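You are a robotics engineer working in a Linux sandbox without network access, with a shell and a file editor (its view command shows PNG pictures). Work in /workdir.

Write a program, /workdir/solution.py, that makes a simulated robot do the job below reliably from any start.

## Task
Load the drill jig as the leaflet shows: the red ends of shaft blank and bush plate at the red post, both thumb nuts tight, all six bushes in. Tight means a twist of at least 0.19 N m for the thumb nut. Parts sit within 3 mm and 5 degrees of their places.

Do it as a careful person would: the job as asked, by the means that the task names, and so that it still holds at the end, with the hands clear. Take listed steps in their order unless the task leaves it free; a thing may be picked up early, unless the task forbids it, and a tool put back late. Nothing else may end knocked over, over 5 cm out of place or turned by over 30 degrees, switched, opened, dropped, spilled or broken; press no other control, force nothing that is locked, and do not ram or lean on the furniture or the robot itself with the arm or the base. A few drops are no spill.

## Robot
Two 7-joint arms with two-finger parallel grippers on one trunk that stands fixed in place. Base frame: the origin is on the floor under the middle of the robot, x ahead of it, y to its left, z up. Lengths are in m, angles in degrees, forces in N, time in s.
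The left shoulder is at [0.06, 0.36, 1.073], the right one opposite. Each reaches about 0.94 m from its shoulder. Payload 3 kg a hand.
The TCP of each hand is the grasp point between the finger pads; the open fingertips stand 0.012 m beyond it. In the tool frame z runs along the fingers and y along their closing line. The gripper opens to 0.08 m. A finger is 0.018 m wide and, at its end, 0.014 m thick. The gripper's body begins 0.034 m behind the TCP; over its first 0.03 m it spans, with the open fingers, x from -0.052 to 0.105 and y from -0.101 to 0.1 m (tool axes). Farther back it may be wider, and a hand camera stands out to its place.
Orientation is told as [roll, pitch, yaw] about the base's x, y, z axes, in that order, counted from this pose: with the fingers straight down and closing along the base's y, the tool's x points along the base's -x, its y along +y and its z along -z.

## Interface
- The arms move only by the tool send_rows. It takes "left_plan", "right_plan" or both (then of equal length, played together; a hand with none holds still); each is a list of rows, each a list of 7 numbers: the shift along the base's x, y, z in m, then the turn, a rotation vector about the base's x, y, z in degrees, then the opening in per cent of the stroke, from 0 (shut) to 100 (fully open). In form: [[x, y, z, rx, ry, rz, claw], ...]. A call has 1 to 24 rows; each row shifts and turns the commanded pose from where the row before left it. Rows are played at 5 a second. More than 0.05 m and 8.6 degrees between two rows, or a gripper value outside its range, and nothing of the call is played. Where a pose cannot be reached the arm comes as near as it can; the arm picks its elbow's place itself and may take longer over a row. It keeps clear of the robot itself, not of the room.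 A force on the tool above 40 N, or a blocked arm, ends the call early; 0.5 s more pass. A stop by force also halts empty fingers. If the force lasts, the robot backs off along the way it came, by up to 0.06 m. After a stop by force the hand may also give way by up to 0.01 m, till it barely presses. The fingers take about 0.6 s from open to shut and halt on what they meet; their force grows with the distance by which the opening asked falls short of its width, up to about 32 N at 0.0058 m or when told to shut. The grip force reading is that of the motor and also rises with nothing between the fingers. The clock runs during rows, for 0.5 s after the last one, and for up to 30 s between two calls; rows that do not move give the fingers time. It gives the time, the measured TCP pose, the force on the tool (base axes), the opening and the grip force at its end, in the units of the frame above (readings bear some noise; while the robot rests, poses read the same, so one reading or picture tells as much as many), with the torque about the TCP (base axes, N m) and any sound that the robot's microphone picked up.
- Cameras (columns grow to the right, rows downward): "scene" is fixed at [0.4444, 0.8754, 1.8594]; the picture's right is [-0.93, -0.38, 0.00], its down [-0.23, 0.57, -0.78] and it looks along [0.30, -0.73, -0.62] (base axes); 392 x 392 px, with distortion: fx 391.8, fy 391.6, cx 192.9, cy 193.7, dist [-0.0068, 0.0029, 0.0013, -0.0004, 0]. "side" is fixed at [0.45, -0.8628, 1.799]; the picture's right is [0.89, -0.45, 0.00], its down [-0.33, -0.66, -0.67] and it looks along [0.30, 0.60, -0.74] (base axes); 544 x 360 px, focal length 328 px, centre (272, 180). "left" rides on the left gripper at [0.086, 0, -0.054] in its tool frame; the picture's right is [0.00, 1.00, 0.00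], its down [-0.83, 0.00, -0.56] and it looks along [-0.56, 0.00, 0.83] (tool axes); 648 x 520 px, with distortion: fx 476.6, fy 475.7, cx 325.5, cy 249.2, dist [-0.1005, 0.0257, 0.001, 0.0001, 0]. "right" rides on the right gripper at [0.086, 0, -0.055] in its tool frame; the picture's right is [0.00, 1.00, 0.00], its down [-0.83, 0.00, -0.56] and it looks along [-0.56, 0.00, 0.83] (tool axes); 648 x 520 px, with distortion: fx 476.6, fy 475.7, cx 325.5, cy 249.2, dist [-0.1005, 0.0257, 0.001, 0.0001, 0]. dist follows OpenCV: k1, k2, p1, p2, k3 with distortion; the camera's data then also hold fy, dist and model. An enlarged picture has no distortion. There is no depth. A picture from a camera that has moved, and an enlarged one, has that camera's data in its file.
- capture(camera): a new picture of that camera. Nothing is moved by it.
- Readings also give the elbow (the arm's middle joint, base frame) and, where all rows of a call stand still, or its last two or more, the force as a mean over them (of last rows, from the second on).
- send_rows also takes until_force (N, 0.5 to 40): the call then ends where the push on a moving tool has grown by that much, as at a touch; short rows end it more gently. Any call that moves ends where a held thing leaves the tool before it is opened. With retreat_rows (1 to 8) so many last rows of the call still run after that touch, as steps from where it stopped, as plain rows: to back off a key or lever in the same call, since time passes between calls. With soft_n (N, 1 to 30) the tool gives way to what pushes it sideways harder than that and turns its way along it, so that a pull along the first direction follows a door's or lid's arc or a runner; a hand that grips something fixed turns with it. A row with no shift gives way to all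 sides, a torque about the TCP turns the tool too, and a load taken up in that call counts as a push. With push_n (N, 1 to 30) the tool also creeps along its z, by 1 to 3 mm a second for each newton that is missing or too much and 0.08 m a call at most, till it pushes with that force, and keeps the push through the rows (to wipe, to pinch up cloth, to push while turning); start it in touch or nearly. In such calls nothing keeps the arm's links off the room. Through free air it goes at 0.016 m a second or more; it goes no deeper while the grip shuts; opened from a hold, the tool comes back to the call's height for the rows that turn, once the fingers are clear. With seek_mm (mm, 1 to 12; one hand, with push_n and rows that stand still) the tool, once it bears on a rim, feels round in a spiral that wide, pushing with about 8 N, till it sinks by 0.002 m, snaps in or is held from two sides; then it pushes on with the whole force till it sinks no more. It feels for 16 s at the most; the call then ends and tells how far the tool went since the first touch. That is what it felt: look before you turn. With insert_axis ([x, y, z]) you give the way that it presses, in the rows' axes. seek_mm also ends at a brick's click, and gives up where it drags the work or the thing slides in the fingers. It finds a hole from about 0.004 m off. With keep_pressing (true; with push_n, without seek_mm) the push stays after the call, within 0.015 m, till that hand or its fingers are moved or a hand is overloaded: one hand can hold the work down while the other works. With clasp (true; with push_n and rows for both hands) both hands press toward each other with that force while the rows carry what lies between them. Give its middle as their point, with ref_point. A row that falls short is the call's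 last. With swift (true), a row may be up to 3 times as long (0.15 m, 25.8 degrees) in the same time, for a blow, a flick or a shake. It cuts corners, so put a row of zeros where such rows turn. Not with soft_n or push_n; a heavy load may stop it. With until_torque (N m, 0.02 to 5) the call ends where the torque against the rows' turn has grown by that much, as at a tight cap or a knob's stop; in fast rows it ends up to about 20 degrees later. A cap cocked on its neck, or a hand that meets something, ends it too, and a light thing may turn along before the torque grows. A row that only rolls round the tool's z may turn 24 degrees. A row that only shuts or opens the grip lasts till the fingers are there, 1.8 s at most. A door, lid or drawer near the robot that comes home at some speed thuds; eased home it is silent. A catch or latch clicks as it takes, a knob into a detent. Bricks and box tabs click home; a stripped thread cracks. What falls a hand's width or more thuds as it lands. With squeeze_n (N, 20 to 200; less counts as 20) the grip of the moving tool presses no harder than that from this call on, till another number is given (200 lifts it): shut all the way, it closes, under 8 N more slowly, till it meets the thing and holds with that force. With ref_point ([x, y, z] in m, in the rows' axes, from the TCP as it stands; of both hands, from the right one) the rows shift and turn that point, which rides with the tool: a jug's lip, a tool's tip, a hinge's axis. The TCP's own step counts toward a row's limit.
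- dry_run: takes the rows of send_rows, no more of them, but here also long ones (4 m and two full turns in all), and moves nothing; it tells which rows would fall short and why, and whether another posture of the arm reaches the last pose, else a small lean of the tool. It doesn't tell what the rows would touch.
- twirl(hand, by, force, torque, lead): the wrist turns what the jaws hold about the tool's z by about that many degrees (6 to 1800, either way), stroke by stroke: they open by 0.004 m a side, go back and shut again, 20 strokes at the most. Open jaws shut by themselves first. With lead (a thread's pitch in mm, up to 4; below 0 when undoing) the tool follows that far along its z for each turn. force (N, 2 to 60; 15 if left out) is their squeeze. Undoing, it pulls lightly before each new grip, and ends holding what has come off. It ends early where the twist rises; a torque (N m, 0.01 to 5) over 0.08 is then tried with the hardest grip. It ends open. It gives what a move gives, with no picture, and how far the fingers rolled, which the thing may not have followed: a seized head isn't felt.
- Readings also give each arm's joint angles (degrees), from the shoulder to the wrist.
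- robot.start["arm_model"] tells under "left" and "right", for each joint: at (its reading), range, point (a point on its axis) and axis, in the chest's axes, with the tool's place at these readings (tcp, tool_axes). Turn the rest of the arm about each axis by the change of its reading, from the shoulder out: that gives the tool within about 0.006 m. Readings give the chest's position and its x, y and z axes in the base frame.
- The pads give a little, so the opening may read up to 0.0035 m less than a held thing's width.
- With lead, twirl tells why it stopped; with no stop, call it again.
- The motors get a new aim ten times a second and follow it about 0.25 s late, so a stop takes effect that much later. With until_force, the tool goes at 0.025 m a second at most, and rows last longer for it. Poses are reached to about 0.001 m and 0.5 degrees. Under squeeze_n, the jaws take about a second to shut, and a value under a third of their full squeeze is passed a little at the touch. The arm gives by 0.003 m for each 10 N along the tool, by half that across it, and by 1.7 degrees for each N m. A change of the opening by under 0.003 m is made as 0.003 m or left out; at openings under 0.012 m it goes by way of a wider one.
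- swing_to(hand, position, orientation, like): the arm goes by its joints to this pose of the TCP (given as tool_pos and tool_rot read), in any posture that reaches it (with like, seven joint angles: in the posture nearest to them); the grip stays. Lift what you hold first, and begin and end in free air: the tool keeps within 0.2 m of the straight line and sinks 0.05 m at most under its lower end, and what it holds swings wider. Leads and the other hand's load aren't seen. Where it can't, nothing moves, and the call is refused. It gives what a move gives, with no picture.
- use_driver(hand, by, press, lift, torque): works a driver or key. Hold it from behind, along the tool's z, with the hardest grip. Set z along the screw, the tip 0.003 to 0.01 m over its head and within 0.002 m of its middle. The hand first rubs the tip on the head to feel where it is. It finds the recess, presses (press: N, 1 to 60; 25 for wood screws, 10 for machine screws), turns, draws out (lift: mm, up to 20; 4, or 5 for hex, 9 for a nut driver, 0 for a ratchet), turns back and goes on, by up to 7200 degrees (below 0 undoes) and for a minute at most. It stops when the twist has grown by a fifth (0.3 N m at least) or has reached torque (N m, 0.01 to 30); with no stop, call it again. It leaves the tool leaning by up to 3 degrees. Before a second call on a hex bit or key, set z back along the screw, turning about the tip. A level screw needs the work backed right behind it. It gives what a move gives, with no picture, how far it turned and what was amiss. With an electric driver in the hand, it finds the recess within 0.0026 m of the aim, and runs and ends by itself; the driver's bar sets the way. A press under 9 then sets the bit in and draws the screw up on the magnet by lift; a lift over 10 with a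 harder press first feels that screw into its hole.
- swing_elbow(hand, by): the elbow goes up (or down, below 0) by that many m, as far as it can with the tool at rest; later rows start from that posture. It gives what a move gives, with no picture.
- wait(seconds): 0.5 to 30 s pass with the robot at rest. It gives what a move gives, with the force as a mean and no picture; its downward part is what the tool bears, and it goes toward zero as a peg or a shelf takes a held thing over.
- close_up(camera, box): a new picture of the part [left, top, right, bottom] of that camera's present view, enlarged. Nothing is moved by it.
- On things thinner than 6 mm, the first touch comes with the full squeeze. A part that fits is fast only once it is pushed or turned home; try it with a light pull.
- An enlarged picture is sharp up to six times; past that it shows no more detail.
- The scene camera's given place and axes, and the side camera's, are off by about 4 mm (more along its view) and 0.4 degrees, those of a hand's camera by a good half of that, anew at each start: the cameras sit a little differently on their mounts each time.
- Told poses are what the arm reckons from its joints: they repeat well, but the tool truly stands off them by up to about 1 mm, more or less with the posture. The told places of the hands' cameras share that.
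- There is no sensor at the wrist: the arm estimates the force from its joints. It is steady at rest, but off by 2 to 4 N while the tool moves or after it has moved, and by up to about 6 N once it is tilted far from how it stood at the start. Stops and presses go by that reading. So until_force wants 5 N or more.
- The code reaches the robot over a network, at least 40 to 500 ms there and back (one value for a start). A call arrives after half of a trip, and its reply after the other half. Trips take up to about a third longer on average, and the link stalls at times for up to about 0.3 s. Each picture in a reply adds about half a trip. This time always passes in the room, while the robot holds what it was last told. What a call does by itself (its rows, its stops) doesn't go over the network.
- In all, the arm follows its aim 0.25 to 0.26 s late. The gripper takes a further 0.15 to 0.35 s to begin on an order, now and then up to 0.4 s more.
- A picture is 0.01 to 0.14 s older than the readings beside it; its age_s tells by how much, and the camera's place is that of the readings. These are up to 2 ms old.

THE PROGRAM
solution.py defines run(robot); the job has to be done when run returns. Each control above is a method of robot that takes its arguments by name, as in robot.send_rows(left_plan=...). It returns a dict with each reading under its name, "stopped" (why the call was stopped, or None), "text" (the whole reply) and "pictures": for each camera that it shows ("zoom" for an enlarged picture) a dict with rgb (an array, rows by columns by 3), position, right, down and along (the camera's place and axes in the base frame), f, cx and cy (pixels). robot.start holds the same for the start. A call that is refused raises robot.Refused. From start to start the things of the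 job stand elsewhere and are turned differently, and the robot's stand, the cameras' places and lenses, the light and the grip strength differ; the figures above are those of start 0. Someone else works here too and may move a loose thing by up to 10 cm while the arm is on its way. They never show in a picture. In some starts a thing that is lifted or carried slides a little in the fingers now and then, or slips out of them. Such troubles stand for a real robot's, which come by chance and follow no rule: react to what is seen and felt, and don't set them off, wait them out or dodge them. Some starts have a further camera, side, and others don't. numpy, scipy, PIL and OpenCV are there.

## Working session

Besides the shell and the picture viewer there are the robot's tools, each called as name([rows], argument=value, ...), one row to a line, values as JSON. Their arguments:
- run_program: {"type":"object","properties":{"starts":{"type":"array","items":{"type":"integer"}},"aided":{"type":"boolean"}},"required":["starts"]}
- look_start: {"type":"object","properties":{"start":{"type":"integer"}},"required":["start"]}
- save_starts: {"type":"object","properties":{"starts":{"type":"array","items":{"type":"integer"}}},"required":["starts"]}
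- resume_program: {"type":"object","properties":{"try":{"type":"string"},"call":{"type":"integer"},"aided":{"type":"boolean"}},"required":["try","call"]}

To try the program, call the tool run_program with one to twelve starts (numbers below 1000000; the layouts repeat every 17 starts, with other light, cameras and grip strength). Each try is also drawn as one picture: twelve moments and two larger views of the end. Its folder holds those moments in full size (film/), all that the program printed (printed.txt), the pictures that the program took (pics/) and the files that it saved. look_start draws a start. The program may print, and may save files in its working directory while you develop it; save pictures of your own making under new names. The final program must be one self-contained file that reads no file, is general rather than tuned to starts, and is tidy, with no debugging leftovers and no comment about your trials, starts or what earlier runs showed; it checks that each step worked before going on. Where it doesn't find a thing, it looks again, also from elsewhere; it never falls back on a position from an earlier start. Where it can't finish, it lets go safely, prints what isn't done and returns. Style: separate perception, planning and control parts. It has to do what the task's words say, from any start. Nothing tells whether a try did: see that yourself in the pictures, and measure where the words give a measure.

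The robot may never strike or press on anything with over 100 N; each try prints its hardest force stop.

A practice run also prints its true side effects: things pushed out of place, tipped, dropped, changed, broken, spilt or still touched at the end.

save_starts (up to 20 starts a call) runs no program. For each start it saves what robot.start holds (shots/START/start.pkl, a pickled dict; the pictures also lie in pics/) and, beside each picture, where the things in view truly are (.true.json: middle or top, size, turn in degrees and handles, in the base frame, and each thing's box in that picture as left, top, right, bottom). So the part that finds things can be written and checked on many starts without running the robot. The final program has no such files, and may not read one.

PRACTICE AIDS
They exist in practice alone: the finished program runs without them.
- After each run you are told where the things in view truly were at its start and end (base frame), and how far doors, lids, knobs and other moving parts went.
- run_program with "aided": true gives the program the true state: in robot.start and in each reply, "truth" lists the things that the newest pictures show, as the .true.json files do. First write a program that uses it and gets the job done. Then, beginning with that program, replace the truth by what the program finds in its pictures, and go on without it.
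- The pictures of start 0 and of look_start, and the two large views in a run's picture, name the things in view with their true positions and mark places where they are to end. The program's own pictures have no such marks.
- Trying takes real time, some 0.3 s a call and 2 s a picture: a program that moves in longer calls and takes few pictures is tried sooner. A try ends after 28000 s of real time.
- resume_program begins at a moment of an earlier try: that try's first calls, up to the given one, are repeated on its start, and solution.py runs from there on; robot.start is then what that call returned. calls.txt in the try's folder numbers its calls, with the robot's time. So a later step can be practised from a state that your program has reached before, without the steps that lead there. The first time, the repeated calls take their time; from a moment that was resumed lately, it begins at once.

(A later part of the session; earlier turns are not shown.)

View /workdir/dev/ov0.png

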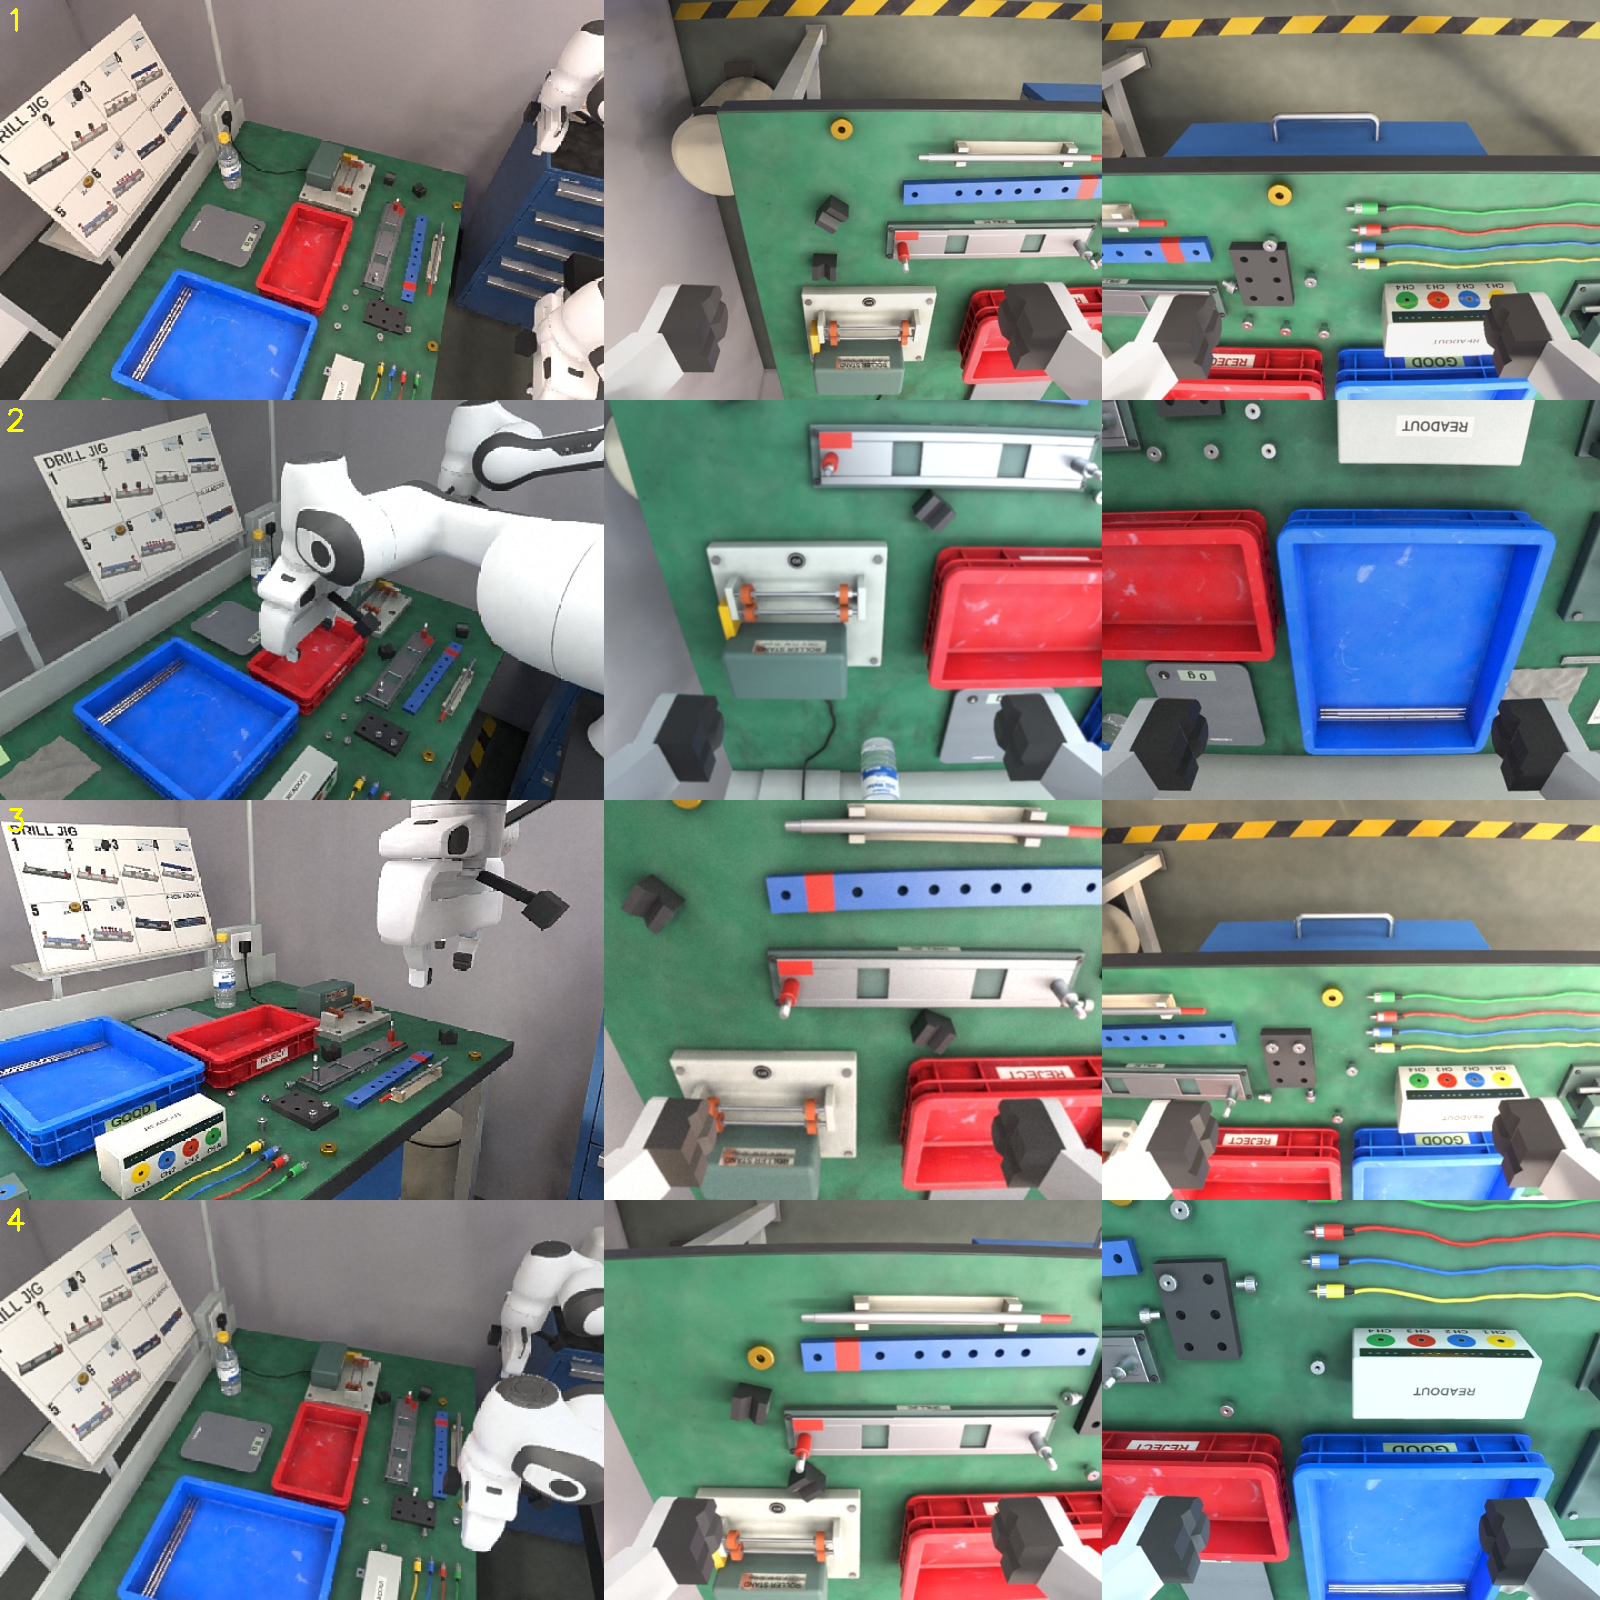

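View /workdir/dev/ov1.png

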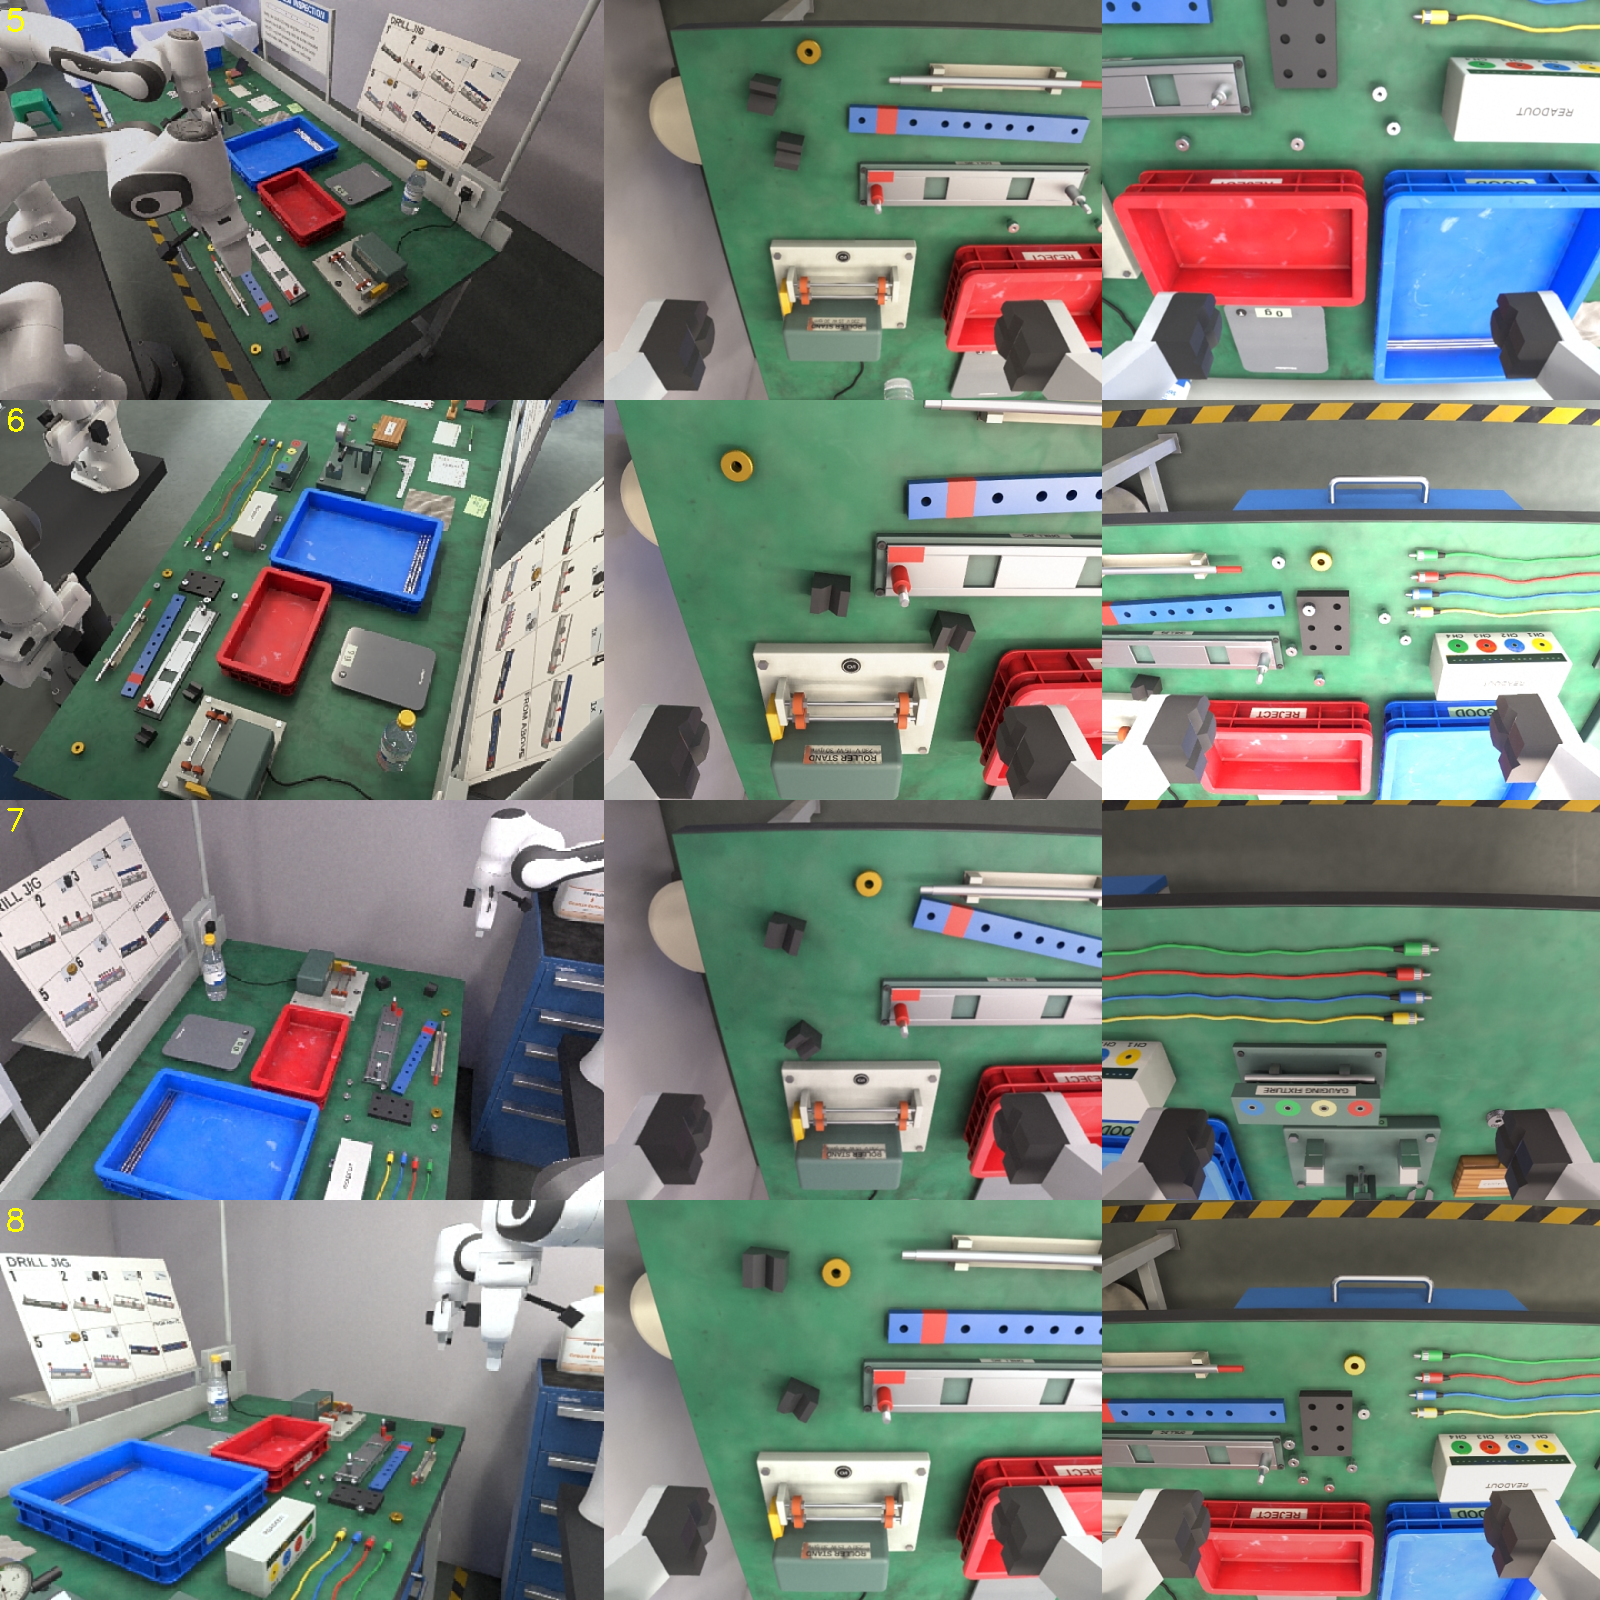

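View /workdir/dev/ov2.png

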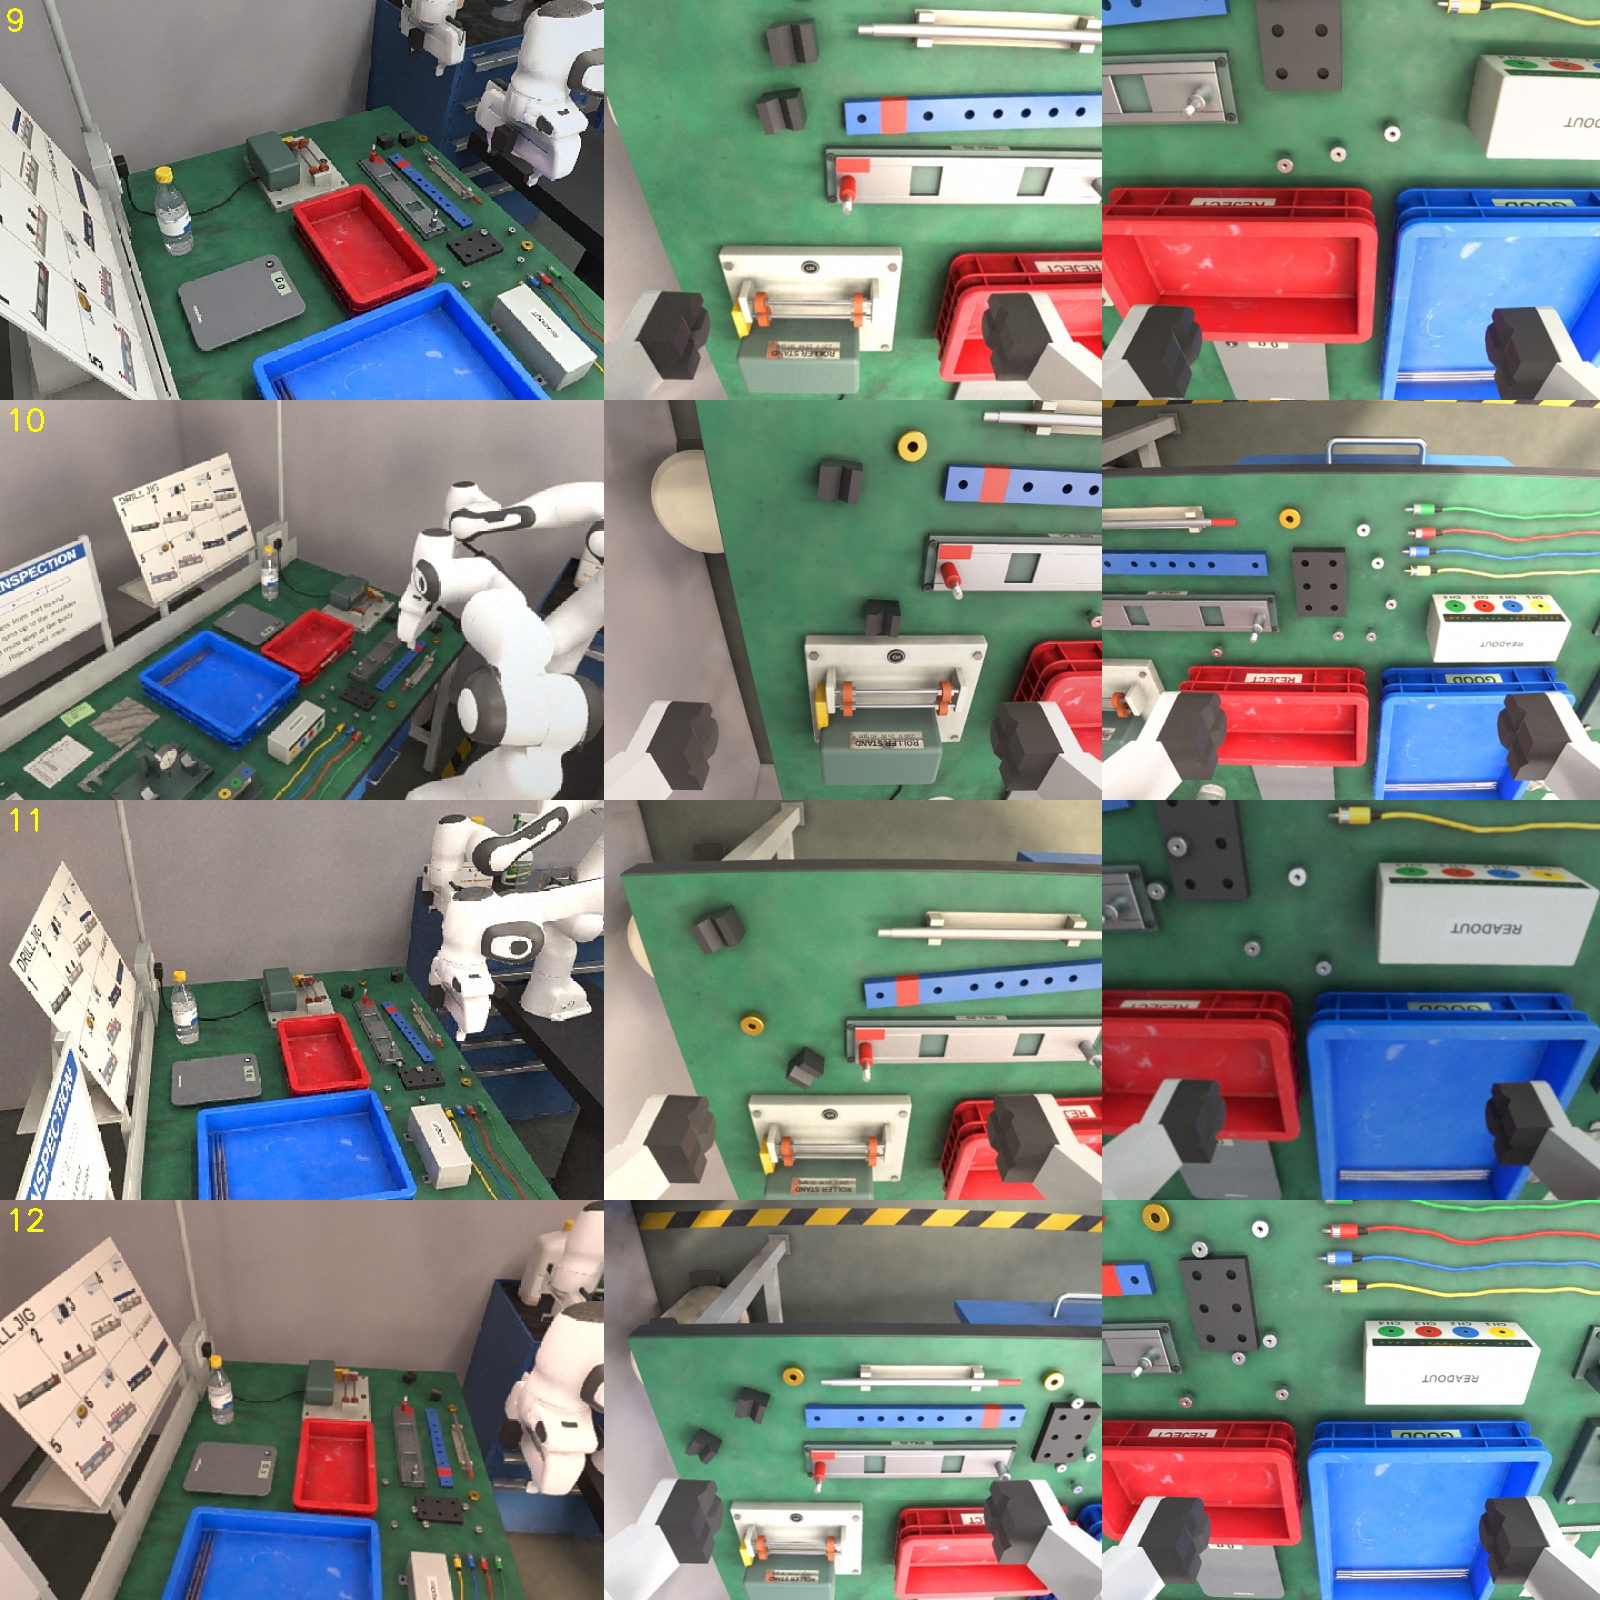

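View /workdir/dev/ov3.png

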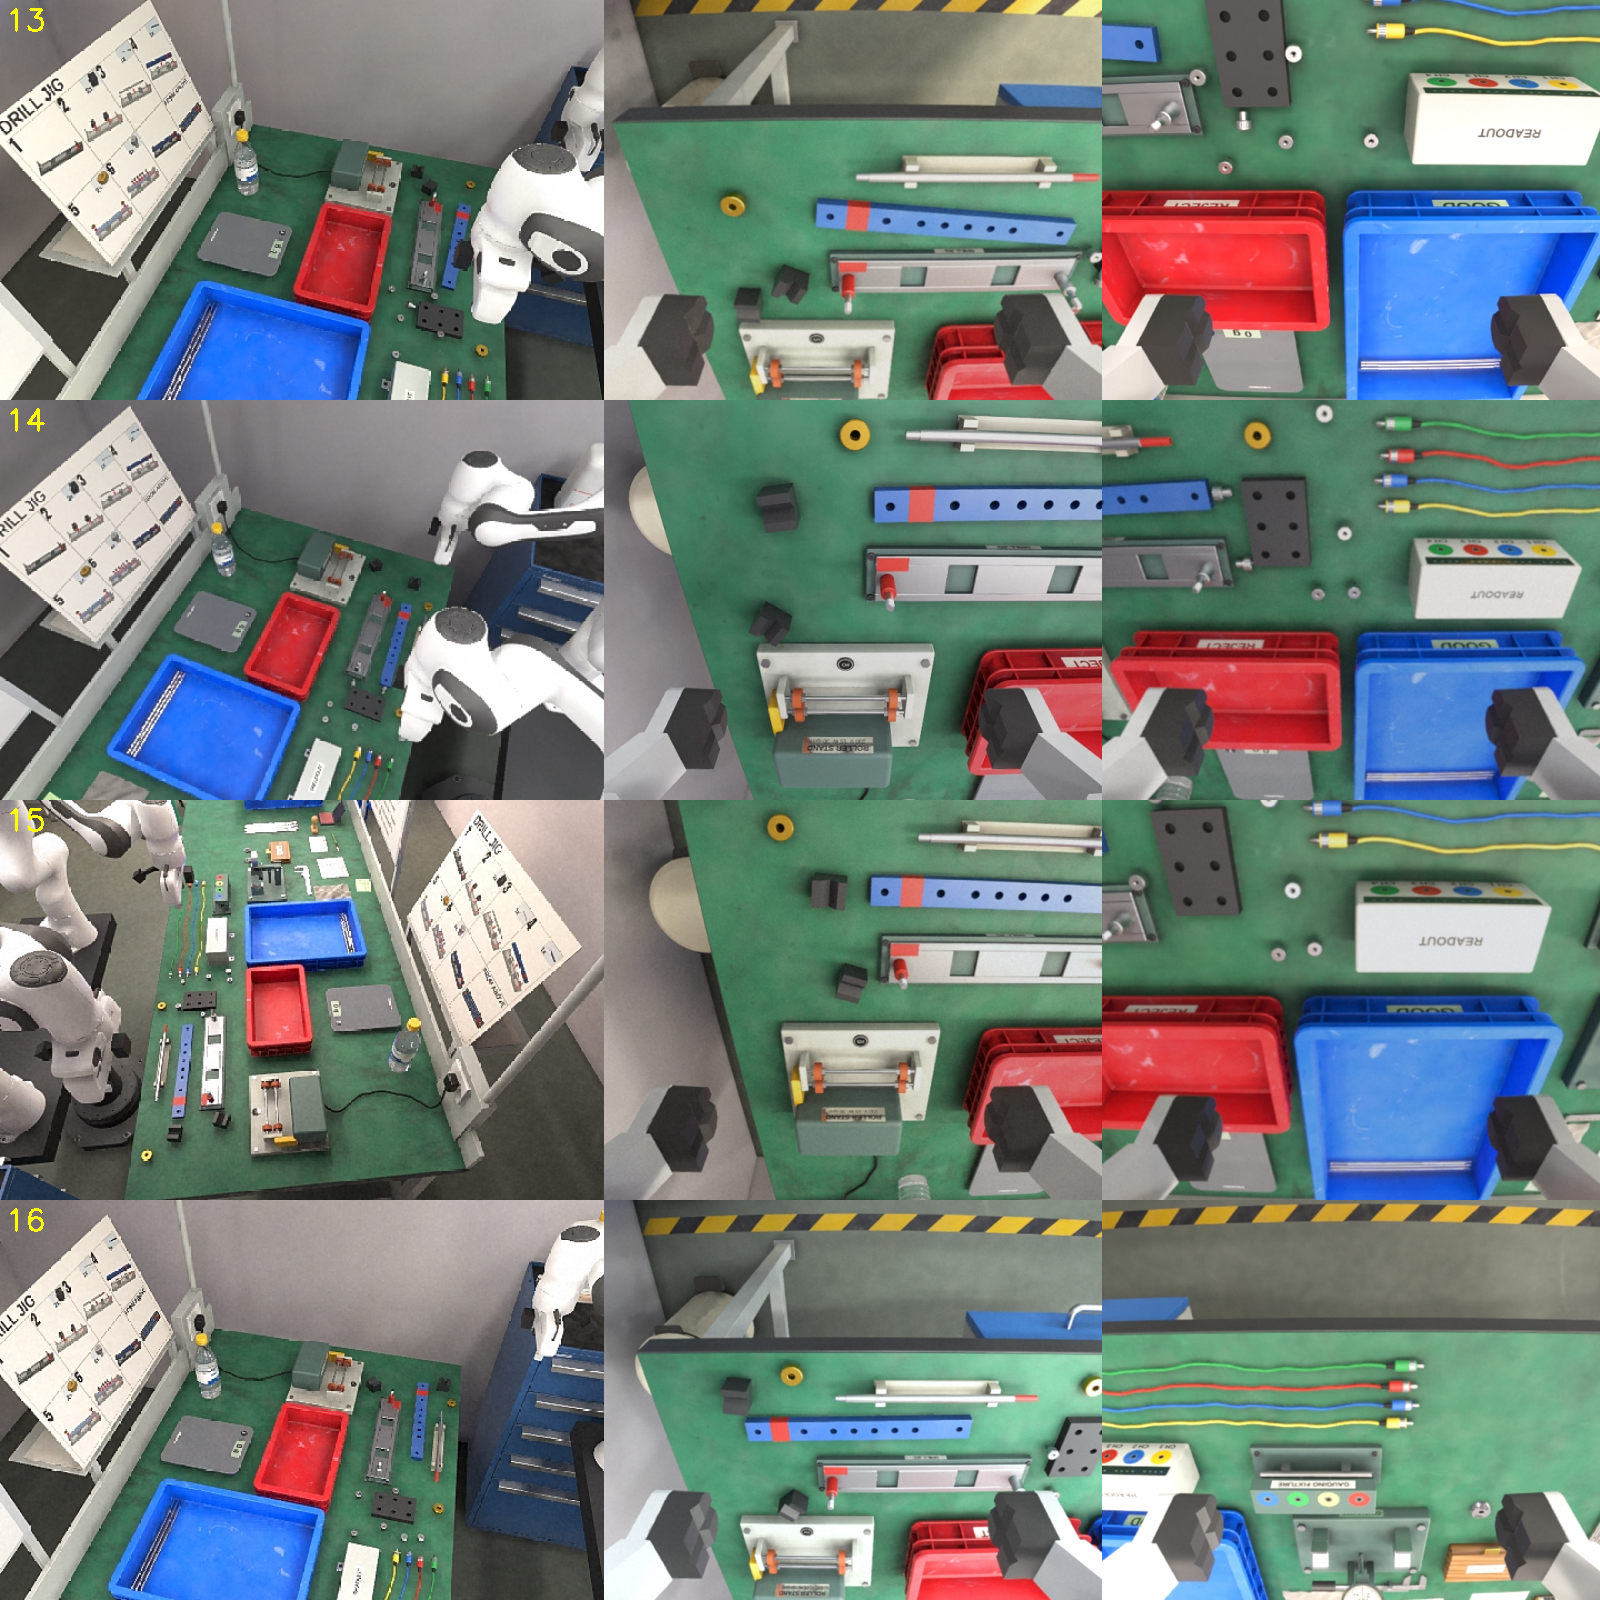

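```bash
cd /workdir; cat > dev/tr.py <<'E'
import json,glob
for s in range(17):
    T={}
    for f in glob.glob(f'shots/{s}/pics/*.true.json'):
        for t in json.load(open(f))['things']:
            if 'plug' in t['name']: continue
            T[(t['name'],tuple(t['centre']))]=t
    print('--',s)
    last=None
    out={}
    for k in sorted(T):
        t=T[k]
        out.setdefault(t['name'],[]).append(f"({t['centre'][0]:.3f},{t['centre'][1]:.3f},{t['centre'][2]:.3f} y{t['yaw']:.0f}"+(f" T{t['tilt']}" if t['tilt'] else '')+")")
    for n in out: print(' ',n,' '.join(out[n]))
E
python3 dev/tr.py
```

```text
-- 0
  bush plate (0.541,-0.266,0.806 y-85)
  drill bush (0.489,-0.054,0.810 y127) (0.534,0.010,0.815 y-90) (0.570,-0.026,0.815 y-90) (0.609,0.091,0.810 y49) (0.662,-0.018,0.810 y115) (0.697,-0.103,0.810 y103)
  shaft blank (0.474,-0.230,0.819 y90)
  thumb nut (0.444,-0.014,0.807 y17) (0.467,-0.471,0.807 y-99)
  vee block (0.543,-0.488,0.815 y-9) (0.632,-0.508,0.815 y-13)
-- 1
  bush plate (0.630,-0.269,0.806 y92)
  drill bush (0.608,-0.040,0.810 y-65) (0.670,0.003,0.810 y127) (0.689,-0.107,0.807 y98 T69) (0.761,-0.093,0.810 y46) (0.775,-0.041,0.810 y-138) (0.781,0.015,0.810 y13)
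  shaft blank (0.574,-0.280,0.819 y90)
  thumb nut (0.540,-0.498,0.807 y178) (0.541,-0.022,0.807 y35)
  vee block (0.664,-0.514,0.815 y-128) (0.766,-0.529,0.815 y-3)
-- 2Traceback (most recent call last):
  File "/workdir/dev/tr.py", line 13, in <module>
    out.setdefault(t['name'],[]).append(f"({t['centre'][0]:.3f},{t['centre'][1]:.3f},{t['centre'][2]:.3f} y{t['yaw']:.0f}"+(f" T{t['tilt']}" if t['tilt'] else '')+")")
                                                                                                            ~^^^^^^^
KeyError: 'yaw'
```

```bash
cd /workdir; sed -i "s/t\['yaw'\]/t.get('yaw',999)/; s/if t\['tilt'\]/if t.get('tilt')/" dev/tr.py; python3 dev/tr.py; python3 - <<'E'
import json,glob
seen=set()
for f in glob.glob('/workdir/shots/*/pics/*.true.json'):
    for t in json.load(open(f))['things']:
        k=(t['name'],tuple(sorted(t)))
        if k not in seen: seen.add(k); print(t)
E
```

```text
-- 0
  bush plate (0.541,-0.266,0.806 y-85)
  drill bush (0.489,-0.054,0.810 y127) (0.534,0.010,0.815 y-90) (0.570,-0.026,0.815 y-90) (0.609,0.091,0.810 y49) (0.662,-0.018,0.810 y115) (0.697,-0.103,0.810 y103)
  shaft blank (0.474,-0.230,0.819 y90)
  thumb nut (0.444,-0.014,0.807 y17) (0.467,-0.471,0.807 y-99)
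  vee block (0.543,-0.488,0.815 y-9) (0.632,-0.508,0.815 y-13)
-- 1
  bush plate (0.630,-0.269,0.806 y92)
  drill bush (0.608,-0.040,0.810 y-65) (0.670,0.003,0.810 y127) (0.689,-0.107,0.807 y98 T69) (0.761,-0.093,0.810 y46) (0.775,-0.041,0.810 y-138) (0.781,0.015,0.810 y13)
  shaft blank (0.574,-0.280,0.819 y90)
  thumb nut (0.540,-0.498,0.807 y178) (0.541,-0.022,0.807 y35)
  vee block (0.664,-0.514,0.815 y-128) (0.766,-0.529,0.815 y-3)
-- 2
  bush plate (0.491,-0.249,0.806 y-92)
  drill bush (0.484,0.010,0.815 y-90) (0.520,0.010,0.815 y-105) (0.569,0.060,0.810 y78) (0.608,0.009,0.810 y-156) (0.609,-0.055,0.810 y-173) (0.609,0.072,0.810 y-6)
  driven roller (0.748,-0.410,0.850 y999)
  idle roller (0.722,-0.410,0.850 y999)
  power key of the roller stand (0.692,-0.410,0.821 y999)
  shaft blank (0.424,-0.230,0.819 y90)
  thumb nut (0.400,-0.470,0.807 y-44) (0.412,-0.013,0.807 y71)
  vee block (0.493,-0.458,0.815 y-156) (0.630,-0.249,0.815 y-38)
-- 3
  bush plate (0.577,-0.278,0.806 y-88)
  drill bush (0.584,-0.076,0.815 y-90) (0.584,-0.040,0.815 y-90) (0.634,0.030,0.810 y32) (0.695,-0.034,0.808 y-93 T90) (0.702,-0.106,0.808 y-8 T90) (0.744,0.007,0.810 y-125)
  driven roller (0.848,-0.460,0.850 y999)
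  idle roller (0.822,-0.460,0.850 y999)
  power key of the roller stand (0.792,-0.460,0.821 y999)
  shaft blank (0.524,-0.280,0.819 y90)
  thumb nut (0.497,-0.481,0.807 y-141) (0.510,0.007,0.807 y46)
  vee block (0.586,-0.530,0.815 y135) (0.733,-0.267,0.815 y-25)
-- 4
  bush plate (0.566,-0.210,0.806 y-88)
  drill bush (0.521,-0.002,0.810 y52) (0.584,-0.026,0.815 y-90) (0.592,0.044,0.808 y0 T90) (0.622,-0.062,0.807 y61 T69) (0.679,0.110,0.810 y-44) (0.738,0.000,0.810 y12)
  shaft blank (0.524,-0.230,0.819 y90)
  thumb nut (0.504,-0.056,0.807 y-77) (0.570,-0.401,0.807 y-113)
  vee block (0.624,-0.418,0.815 y-16) (0.746,-0.367,0.815 y-52)
-- 5
  bush plate (0.531,-0.300,0.806 y-92)
  drill bush (0.467,-0.043,0.810 y22) (0.486,-0.003,0.810 y150) (0.628,0.022,0.810 y-51) (0.669,0.040,0.810 y143) (0.688,-0.211,0.810 y-61) (0.689,-0.072,0.810 y-145)
  shaft blank (0.474,-0.280,0.819 y90)
  thumb nut (0.445,-0.493,0.807 y20) (0.489,-0.116,0.807 y158)
  vee block (0.492,-0.547,0.815 y76) (0.565,-0.524,0.815 y77)
-- 6
  bush plate (0.545,-0.211,0.806 y-86)
  drill bush (0.466,-0.058,0.810 y-96) (0.534,-0.026,0.815 y-90) (0.551,0.073,0.810 y171) (0.590,0.104,0.810 y-119) (0.611,-0.057,0.810 y-114) (0.674,-0.021,0.810 y23)
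  driven roller (0.798,-0.410,0.850 y999)
  idle roller (0.772,-0.410,0.850 y999)
  power key of the roller stand (0.742,-0.410,0.821 y999)
  shaft blank (0.474,-0.230,0.819 y90)
  thumb nut (0.468,-0.008,0.807 y-88) (0.522,-0.503,0.807 y-64)
  vee block (0.648,-0.430,0.815 y-8) (0.696,-0.302,0.815 y169)
-- 7
  bush plate (0.583,-0.208,0.806 y-102)
  dial arm (0.838,0.566,0.925 y999)
  dial plunger (0.825,0.570,0.874 y999)
  drill bush (0.513,0.024,0.810 y-6) (0.649,0.114,0.810 y-38) (0.650,-0.062,0.810 y0) (0.715,0.056,0.810 y-47) (0.732,-0.008,0.810 y23) (0.734,-0.054,0.810 y-77)
  idle roller (0.822,-0.410,0.850 y999)
  power key of the roller stand (0.792,-0.410,0.821 y999)
  shaft blank (0.524,-0.230,0.819 y90)
  thumb nut (0.512,-0.025,0.807 y-93) (0.521,-0.405,0.807 y98)
  vee block (0.573,-0.493,0.815 y161) (0.724,-0.485,0.815 y-48)
-- 8
  bush plate (0.548,-0.263,0.806 y-90)
  drill bush (0.543,-0.009,0.810 y25) (0.597,-0.111,0.810 y140) (0.632,-0.108,0.810 y8) (0.643,-0.024,0.810 y168) (0.669,-0.097,0.810 y-38) (0.686,-0.058,0.810 y-26)
  idle roller (0.772,-0.460,0.850 y999)
  power key of the roller stand (0.742,-0.460,0.821 y999)
  shaft blank (0.474,-0.280,0.819 y90)
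  thumb nut (0.474,-0.021,0.807 y136) (0.492,-0.463,0.807 y-87)
  vee block (0.487,-0.525,0.815 y-9) (0.633,-0.508,0.815 y151)
-- 9
  bush plate (0.498,-0.267,0.806 y-87)
  drill bush (0.418,-0.058,0.810 y150) (0.463,0.020,0.810 y-153) (0.484,-0.076,0.815 y-90) (0.612,0.023,0.810 y-45) (0.634,-0.028,0.810 y66) (0.647,-0.081,0.810 y-69)
  shaft blank (0.424,-0.280,0.819 y90)
  thumb nut (0.387,-0.445,0.807 y-3) (0.414,-0.011,0.807 y-49)
  vee block (0.434,-0.458,0.815 y-174) (0.495,-0.473,0.815 y-172)
-- 10
  bush plate (0.487,-0.227,0.806 y-91)
  drill bush (0.436,0.049,0.810 y108) (0.482,0.068,0.810 y-106) (0.547,0.089,0.810 y-8) (0.605,0.015,0.810 y-177) (0.606,0.063,0.810 y-110) (0.641,-0.175,0.810 y10)
  driven roller (0.748,-0.410,0.850 y999)
  idle roller (0.722,-0.410,0.850 y999)
  power key of the roller stand (0.692,-0.410,0.821 y999)
  shaft blank (0.424,-0.230,0.819 y90)
  thumb nut (0.423,-0.041,0.807 y-33) (0.451,-0.410,0.807 y-7)
  vee block (0.481,-0.473,0.815 y-8) (0.637,-0.429,0.815 y-3)
-- 11
  bush plate (0.587,-0.216,0.806 y-84)
  drill bush (0.505,-0.018,0.810 y175) (0.620,-0.026,0.815 y-90) (0.650,0.076,0.810 y135) (0.661,-0.059,0.810 y25) (0.722,0.024,0.810 y-25) (0.744,0.095,0.810 y-123)
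  shaft blank (0.524,-0.230,0.819 y90)
  thumb nut (0.515,0.030,0.807 y19) (0.643,-0.493,0.807 y36)
  vee block (0.522,-0.506,0.815 y17) (0.708,-0.437,0.815 y48)
-- 12
  bush plate (0.588,-0.330,0.806 y90)
  drill bush (0.539,-0.054,0.810 y-39) (0.557,-0.116,0.810 y12) (0.658,-0.058,0.810 y129) (0.680,-0.097,0.810 y25) (0.730,-0.052,0.810 y-14) (0.743,-0.176,0.810 y116)
  shaft blank (0.524,-0.330,0.819 y90)
  thumb nut (0.521,-0.491,0.807 y58) (0.527,-0.156,0.807 y17)
  vee block (0.563,-0.548,0.815 y-22) (0.637,-0.631,0.815 y138)
-- 13
  bush plate (0.543,-0.300,0.806 y-96)
  drill bush (0.568,-0.015,0.810 y115) (0.589,-0.112,0.810 y-16) (0.640,-0.077,0.807 y-155 T69) (0.659,0.060,0.810 y104) (0.661,-0.031,0.810 y145) (0.692,-0.103,0.810 y17)
  shaft blank (0.474,-0.280,0.819 y90)
  thumb nut (0.475,-0.005,0.807 y-113) (0.515,-0.538,0.807 y138)
  vee block (0.634,-0.487,0.815 y-29) (0.676,-0.546,0.815 y-93)
-- 14
  bush plate (0.538,-0.280,0.806 y-88)
  drill bush (0.452,-0.001,0.810 y65) (0.532,-0.115,0.808 y-177 T90) (0.577,0.018,0.810 y141) (0.622,-0.105,0.808 y179 T90) (0.658,0.029,0.810 y35) (0.661,-0.017,0.810 y109)
  shaft blank (0.474,-0.280,0.819 y90)
  thumb nut (0.472,-0.068,0.807 y42) (0.476,-0.448,0.807 y-67)
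  vee block (0.540,-0.519,0.815 y-83) (0.683,-0.546,0.815 y143)
-- 15
  bush plate (0.536,-0.301,0.806 y-91)
  drill bush (0.503,-0.082,0.810 y38) (0.510,0.021,0.810 y60) (0.583,-0.122,0.810 y151) (0.595,0.035,0.810 y-87) (0.661,0.053,0.810 y-76) (0.667,0.013,0.810 y-84)
  shaft blank (0.474,-0.280,0.819 y90)
  thumb nut (0.450,-0.071,0.807 y-8) (0.466,-0.543,0.807 y150)
  vee block (0.531,-0.495,0.815 y-6) (0.650,-0.472,0.815 y71)
-- 16
  bush plate (0.632,-0.327,0.806 y-89)
  drill bush (0.599,0.066,0.810 y-53) (0.637,0.075,0.810 y-5) (0.672,-0.052,0.810 y44) (0.688,0.057,0.810 y79) (0.754,0.091,0.810 y-78) (0.761,-0.021,0.810 y114)
  shaft blank (0.574,-0.230,0.819 y90)
  thumb nut (0.547,-0.407,0.807 y-134) (0.562,-0.028,0.807 y-81)
  vee block (0.574,-0.477,0.815 y83) (0.781,-0.428,0.815 y-134)
{'name': 'vee block', 'centre': [0.733, -0.267, 0.815], 'size': [0.03, 0.036, 0.03], 'yaw': -25.0, 'tilt': 0, 'foot_top_z': [0.8, 0.83], 'box': [289, 219, 308, 236]}
{'name': 'shaft blank', 'centre': [0.524, -0.28, 0.819], 'size': [0.25, 0.01, 0.01], 'yaw': 90.0, 'tilt': 0, 'foot_top_z': [0.814, 0.824], 'box': [341, 231, 404, 273]}
{'name': 'bush plate', 'centre': [0.577, -0.278, 0.806], 'size': [0.298, 0.032, 0.012], 'yaw': -88.0, 'tilt': 0, 'foot_top_z': [0.8, 0.812], 'box': [309, 224, 391, 279]}
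{'name': 'drill bush', 'centre': [0.584, -0.04, 0.815], 'size': [0.016, 0.016, 0.02], 'yaw': -90.0, 'tilt': 0, 'foot_top_z': [0.805, 0.825], 'box': [277, 278, 286, 287]}
{'name': 'thumb nut', 'centre': [0.51, 0.007, 0.807], 'size': [0.026, 0.026, 0.014], 'yaw': 46.0, 'tilt': 0, 'foot_top_z': [0.8, 0.814], 'box': [288, 308, 304, 321]}
{'name': 'power key of the roller stand', 'centre': [0.792, -0.46, 0.821], 'handles': [[0.792, -0.46, 0.822]], 'moves': 'slides', 'axis': [0.0, 0.0, -1.0], 'now': -0.0, 'shut_open': [0.0, 0.002]}
{'name': 'idle roller', 'centre': [0.822, -0.46, 0.85], 'moves': 'turns', 'axis': [0.0, -1.0, 0.0], 'pivot': [0.822, -0.46, 0.85], 'now': 0.0, 'shut_open': [0.0, 360.0], 'box': [300, 179, 334, 197]}
{'name': 'green plug', 'centre': [0.513, 0.071, 0.806], 'size': [0.013, 0.013, 0.046], 'yaw': -180.0, 'tilt': 90, 'foot_top_z': [0.799, 0.814], 'box': [257, 325, 278, 341]}
{'name': 'driven roller', 'centre': [0.848, -0.46, 0.85], 'moves': 'turns', 'axis': [0.0, -1.0, 0.0], 'pivot': [0.848, -0.46, 0.85], 'now': 0.0, 'shut_open': [0.0, 360.0], 'box': [293, 177, 326, 193]}
{'name': 'drill bush', 'centre': [0.584, -0.04, 0.815], 'size': [0.016, 0.016, 0.02], 'yaw': -90.0, 'tilt': 0, 'foot_top_z': [0.805, 0.825]}
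{'name': 'thumb nut', 'centre': [0.51, 0.007, 0.807], 'size': [0.026, 0.026, 0.014], 'yaw': 46.0, 'tilt': 0, 'foot_top_z': [0.8, 0.814]}
{'name': 'power key of the roller stand', 'centre': [0.792, -0.46, 0.821], 'handles': [[0.792, -0.46, 0.822]], 'moves': 'slides', 'axis': [0.0, 0.0, -1.0], 'now': -0.0, 'shut_open': [0.0, 0.002], 'box': [193, 345, 218, 364]}
{'name': 'green plug', 'centre': [0.513, 0.071, 0.806], 'size': [0.013, 0.013, 0.046], 'yaw': -180.0, 'tilt': 90, 'foot_top_z': [0.799, 0.814]}
{'name': 'vee block', 'centre': [0.586, -0.53, 0.815], 'size': [0.03, 0.036, 0.03], 'yaw': 135.0, 'tilt': 0, 'foot_top_z': [0.8, 0.83]}
{'name': 'red plug', 'centre': [0.494, 0.076, 0.806], 'size': [0.013, 0.013, 0.046], 'yaw': 0.0, 'tilt': 90, 'foot_top_z': [0.799, 0.814], 'box': [328, 302, 338, 316]}
{'name': 'red plug', 'centre': [0.494, 0.076, 0.806], 'size': [0.013, 0.013, 0.046], 'yaw': 0.0, 'tilt': 90, 'foot_top_z': [0.799, 0.814]}
{'name': 'yellow plug', 'centre': [0.55, 0.076, 0.806], 'size': [0.013, 0.013, 0.046], 'yaw': -180.0, 'tilt': 90, 'foot_top_z': [0.799, 0.814]}
{'name': 'blue plug', 'centre': [0.521, 0.071, 0.806], 'size': [0.013, 0.013, 0.046], 'yaw': -180.0, 'tilt': 90, 'foot_top_z': [0.799, 0.814]}
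{'name': 'yellow plug', 'centre': [0.55, 0.076, 0.806], 'size': [0.013, 0.013, 0.046], 'yaw': -180.0, 'tilt': 90, 'foot_top_z': [0.799, 0.814], 'box': [294, 276, 301, 287]}
{'name': 'blue plug', 'centre': [0.521, 0.071, 0.806], 'size': [0.013, 0.013, 0.046], 'yaw': -180.0, 'tilt': 90, 'foot_top_z': [0.799, 0.814], 'box': [301, 273, 308, 285]}
{'name': 'shaft blank', 'centre': [0.474, -0.28, 0.819], 'size': [0.25, 0.01, 0.01], 'yaw': 90.0, 'tilt': 0, 'foot_top_z': [0.814, 0.824]}
{'name': 'bush plate', 'centre': [0.491, -0.249, 0.806], 'size': [0.298, 0.032, 0.012], 'yaw': -92.0, 'tilt': 0, 'foot_top_z': [0.8, 0.812]}
{'name': 'idle roller', 'centre': [0.722, -0.41, 0.85], 'moves': 'turns', 'axis': [0.0, -1.0, 0.0], 'pivot': [0.722, -0.41, 0.85], 'now': 0.0, 'shut_open': [0.0, 360.0]}
{'name': 'driven roller', 'centre': [0.748, -0.41, 0.85], 'moves': 'turns', 'axis': [0.0, -1.0, 0.0], 'pivot': [0.748, -0.41, 0.85], 'now': 0.0, 'shut_open': [0.0, 360.0]}
{'name': 'dial arm', 'centre': [0.838, 0.566, 0.925], 'handles': [[0.843, 0.512, 0.9]], 'moves': 'turns', 'axis': [0.0, 1.0, 0.0], 'pivot': [0.91, 0.57, 0.9], 'now': -0.0, 'shut_open': [0.0, 100.0]}
{'name': 'dial plunger', 'centre': [0.825, 0.57, 0.874], 'moves': 'slides', 'axis': [0.0, 0.0, 1.0], 'now': -0.0, 'shut_open': [0.0, 0.008]}
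{'name': 'dial arm', 'centre': [0.838, 0.566, 0.925], 'handles': [[0.843, 0.512, 0.9]], 'moves': 'turns', 'axis': [0.0, 1.0, 0.0], 'pivot': [0.91, 0.57, 0.9], 'now': -0.0, 'shut_open': [0.0, 100.0], 'box': [88, 123, 111, 143]}
{'name': 'dial plunger', 'centre': [0.825, 0.57, 0.874], 'moves': 'slides', 'axis': [0.0, 0.0, 1.0], 'now': -0.0, 'shut_open': [0.0, 0.008], 'box': [334, 480, 342, 501]}
```

look_start(start=3)

```text
t: 0.0
left_tool_pos: [0.3344, 0.0326, 1.13]
left_tool_rot: [0.1, 0.0, 0.1]
left_contact_force: [0.0, 0.0, 0.0]
left_wrist_torque: [0.0, 0.0, 0.0]
left_finger_gap: 0.0801
left_finger_force: 0.1
left_joint angles: [42.3, -23.4, 6.8, 133.9, 2.8, 69.5, 47.7]
left_elbow: [0.016, 0.3869, 1.396]
right_tool_pos: [0.5593, -0.3516, 1.066]
right_tool_rot: [0.0, 0.1, 0.0]
right_contact_force: [0.0, 0.0, 0.0]
right_wrist_torque: [0.0, 0.0, 0.0]
right_finger_gap: 0.0801
right_finger_force: 0.0
right_joint angles: [1.4, -7.8, -0.4, 128.3, 0.0, 59.5, 1.0]
right_elbow: [0.099, -0.3599, 1.397]
chest position: [-0.0001, 0.0, 1.0728]
chest axes: [[1.0, 0.0, 0.0], [0.0, 1.0, 0.0], [0.0, 0.0, 1.0]]
pictures: runs/002_start3/pics/000_scene.png, runs/002_start3/pics/000_right.png, runs/002_start3/pics/000_left.png, runs/002_start3/pics/000_side.png
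```

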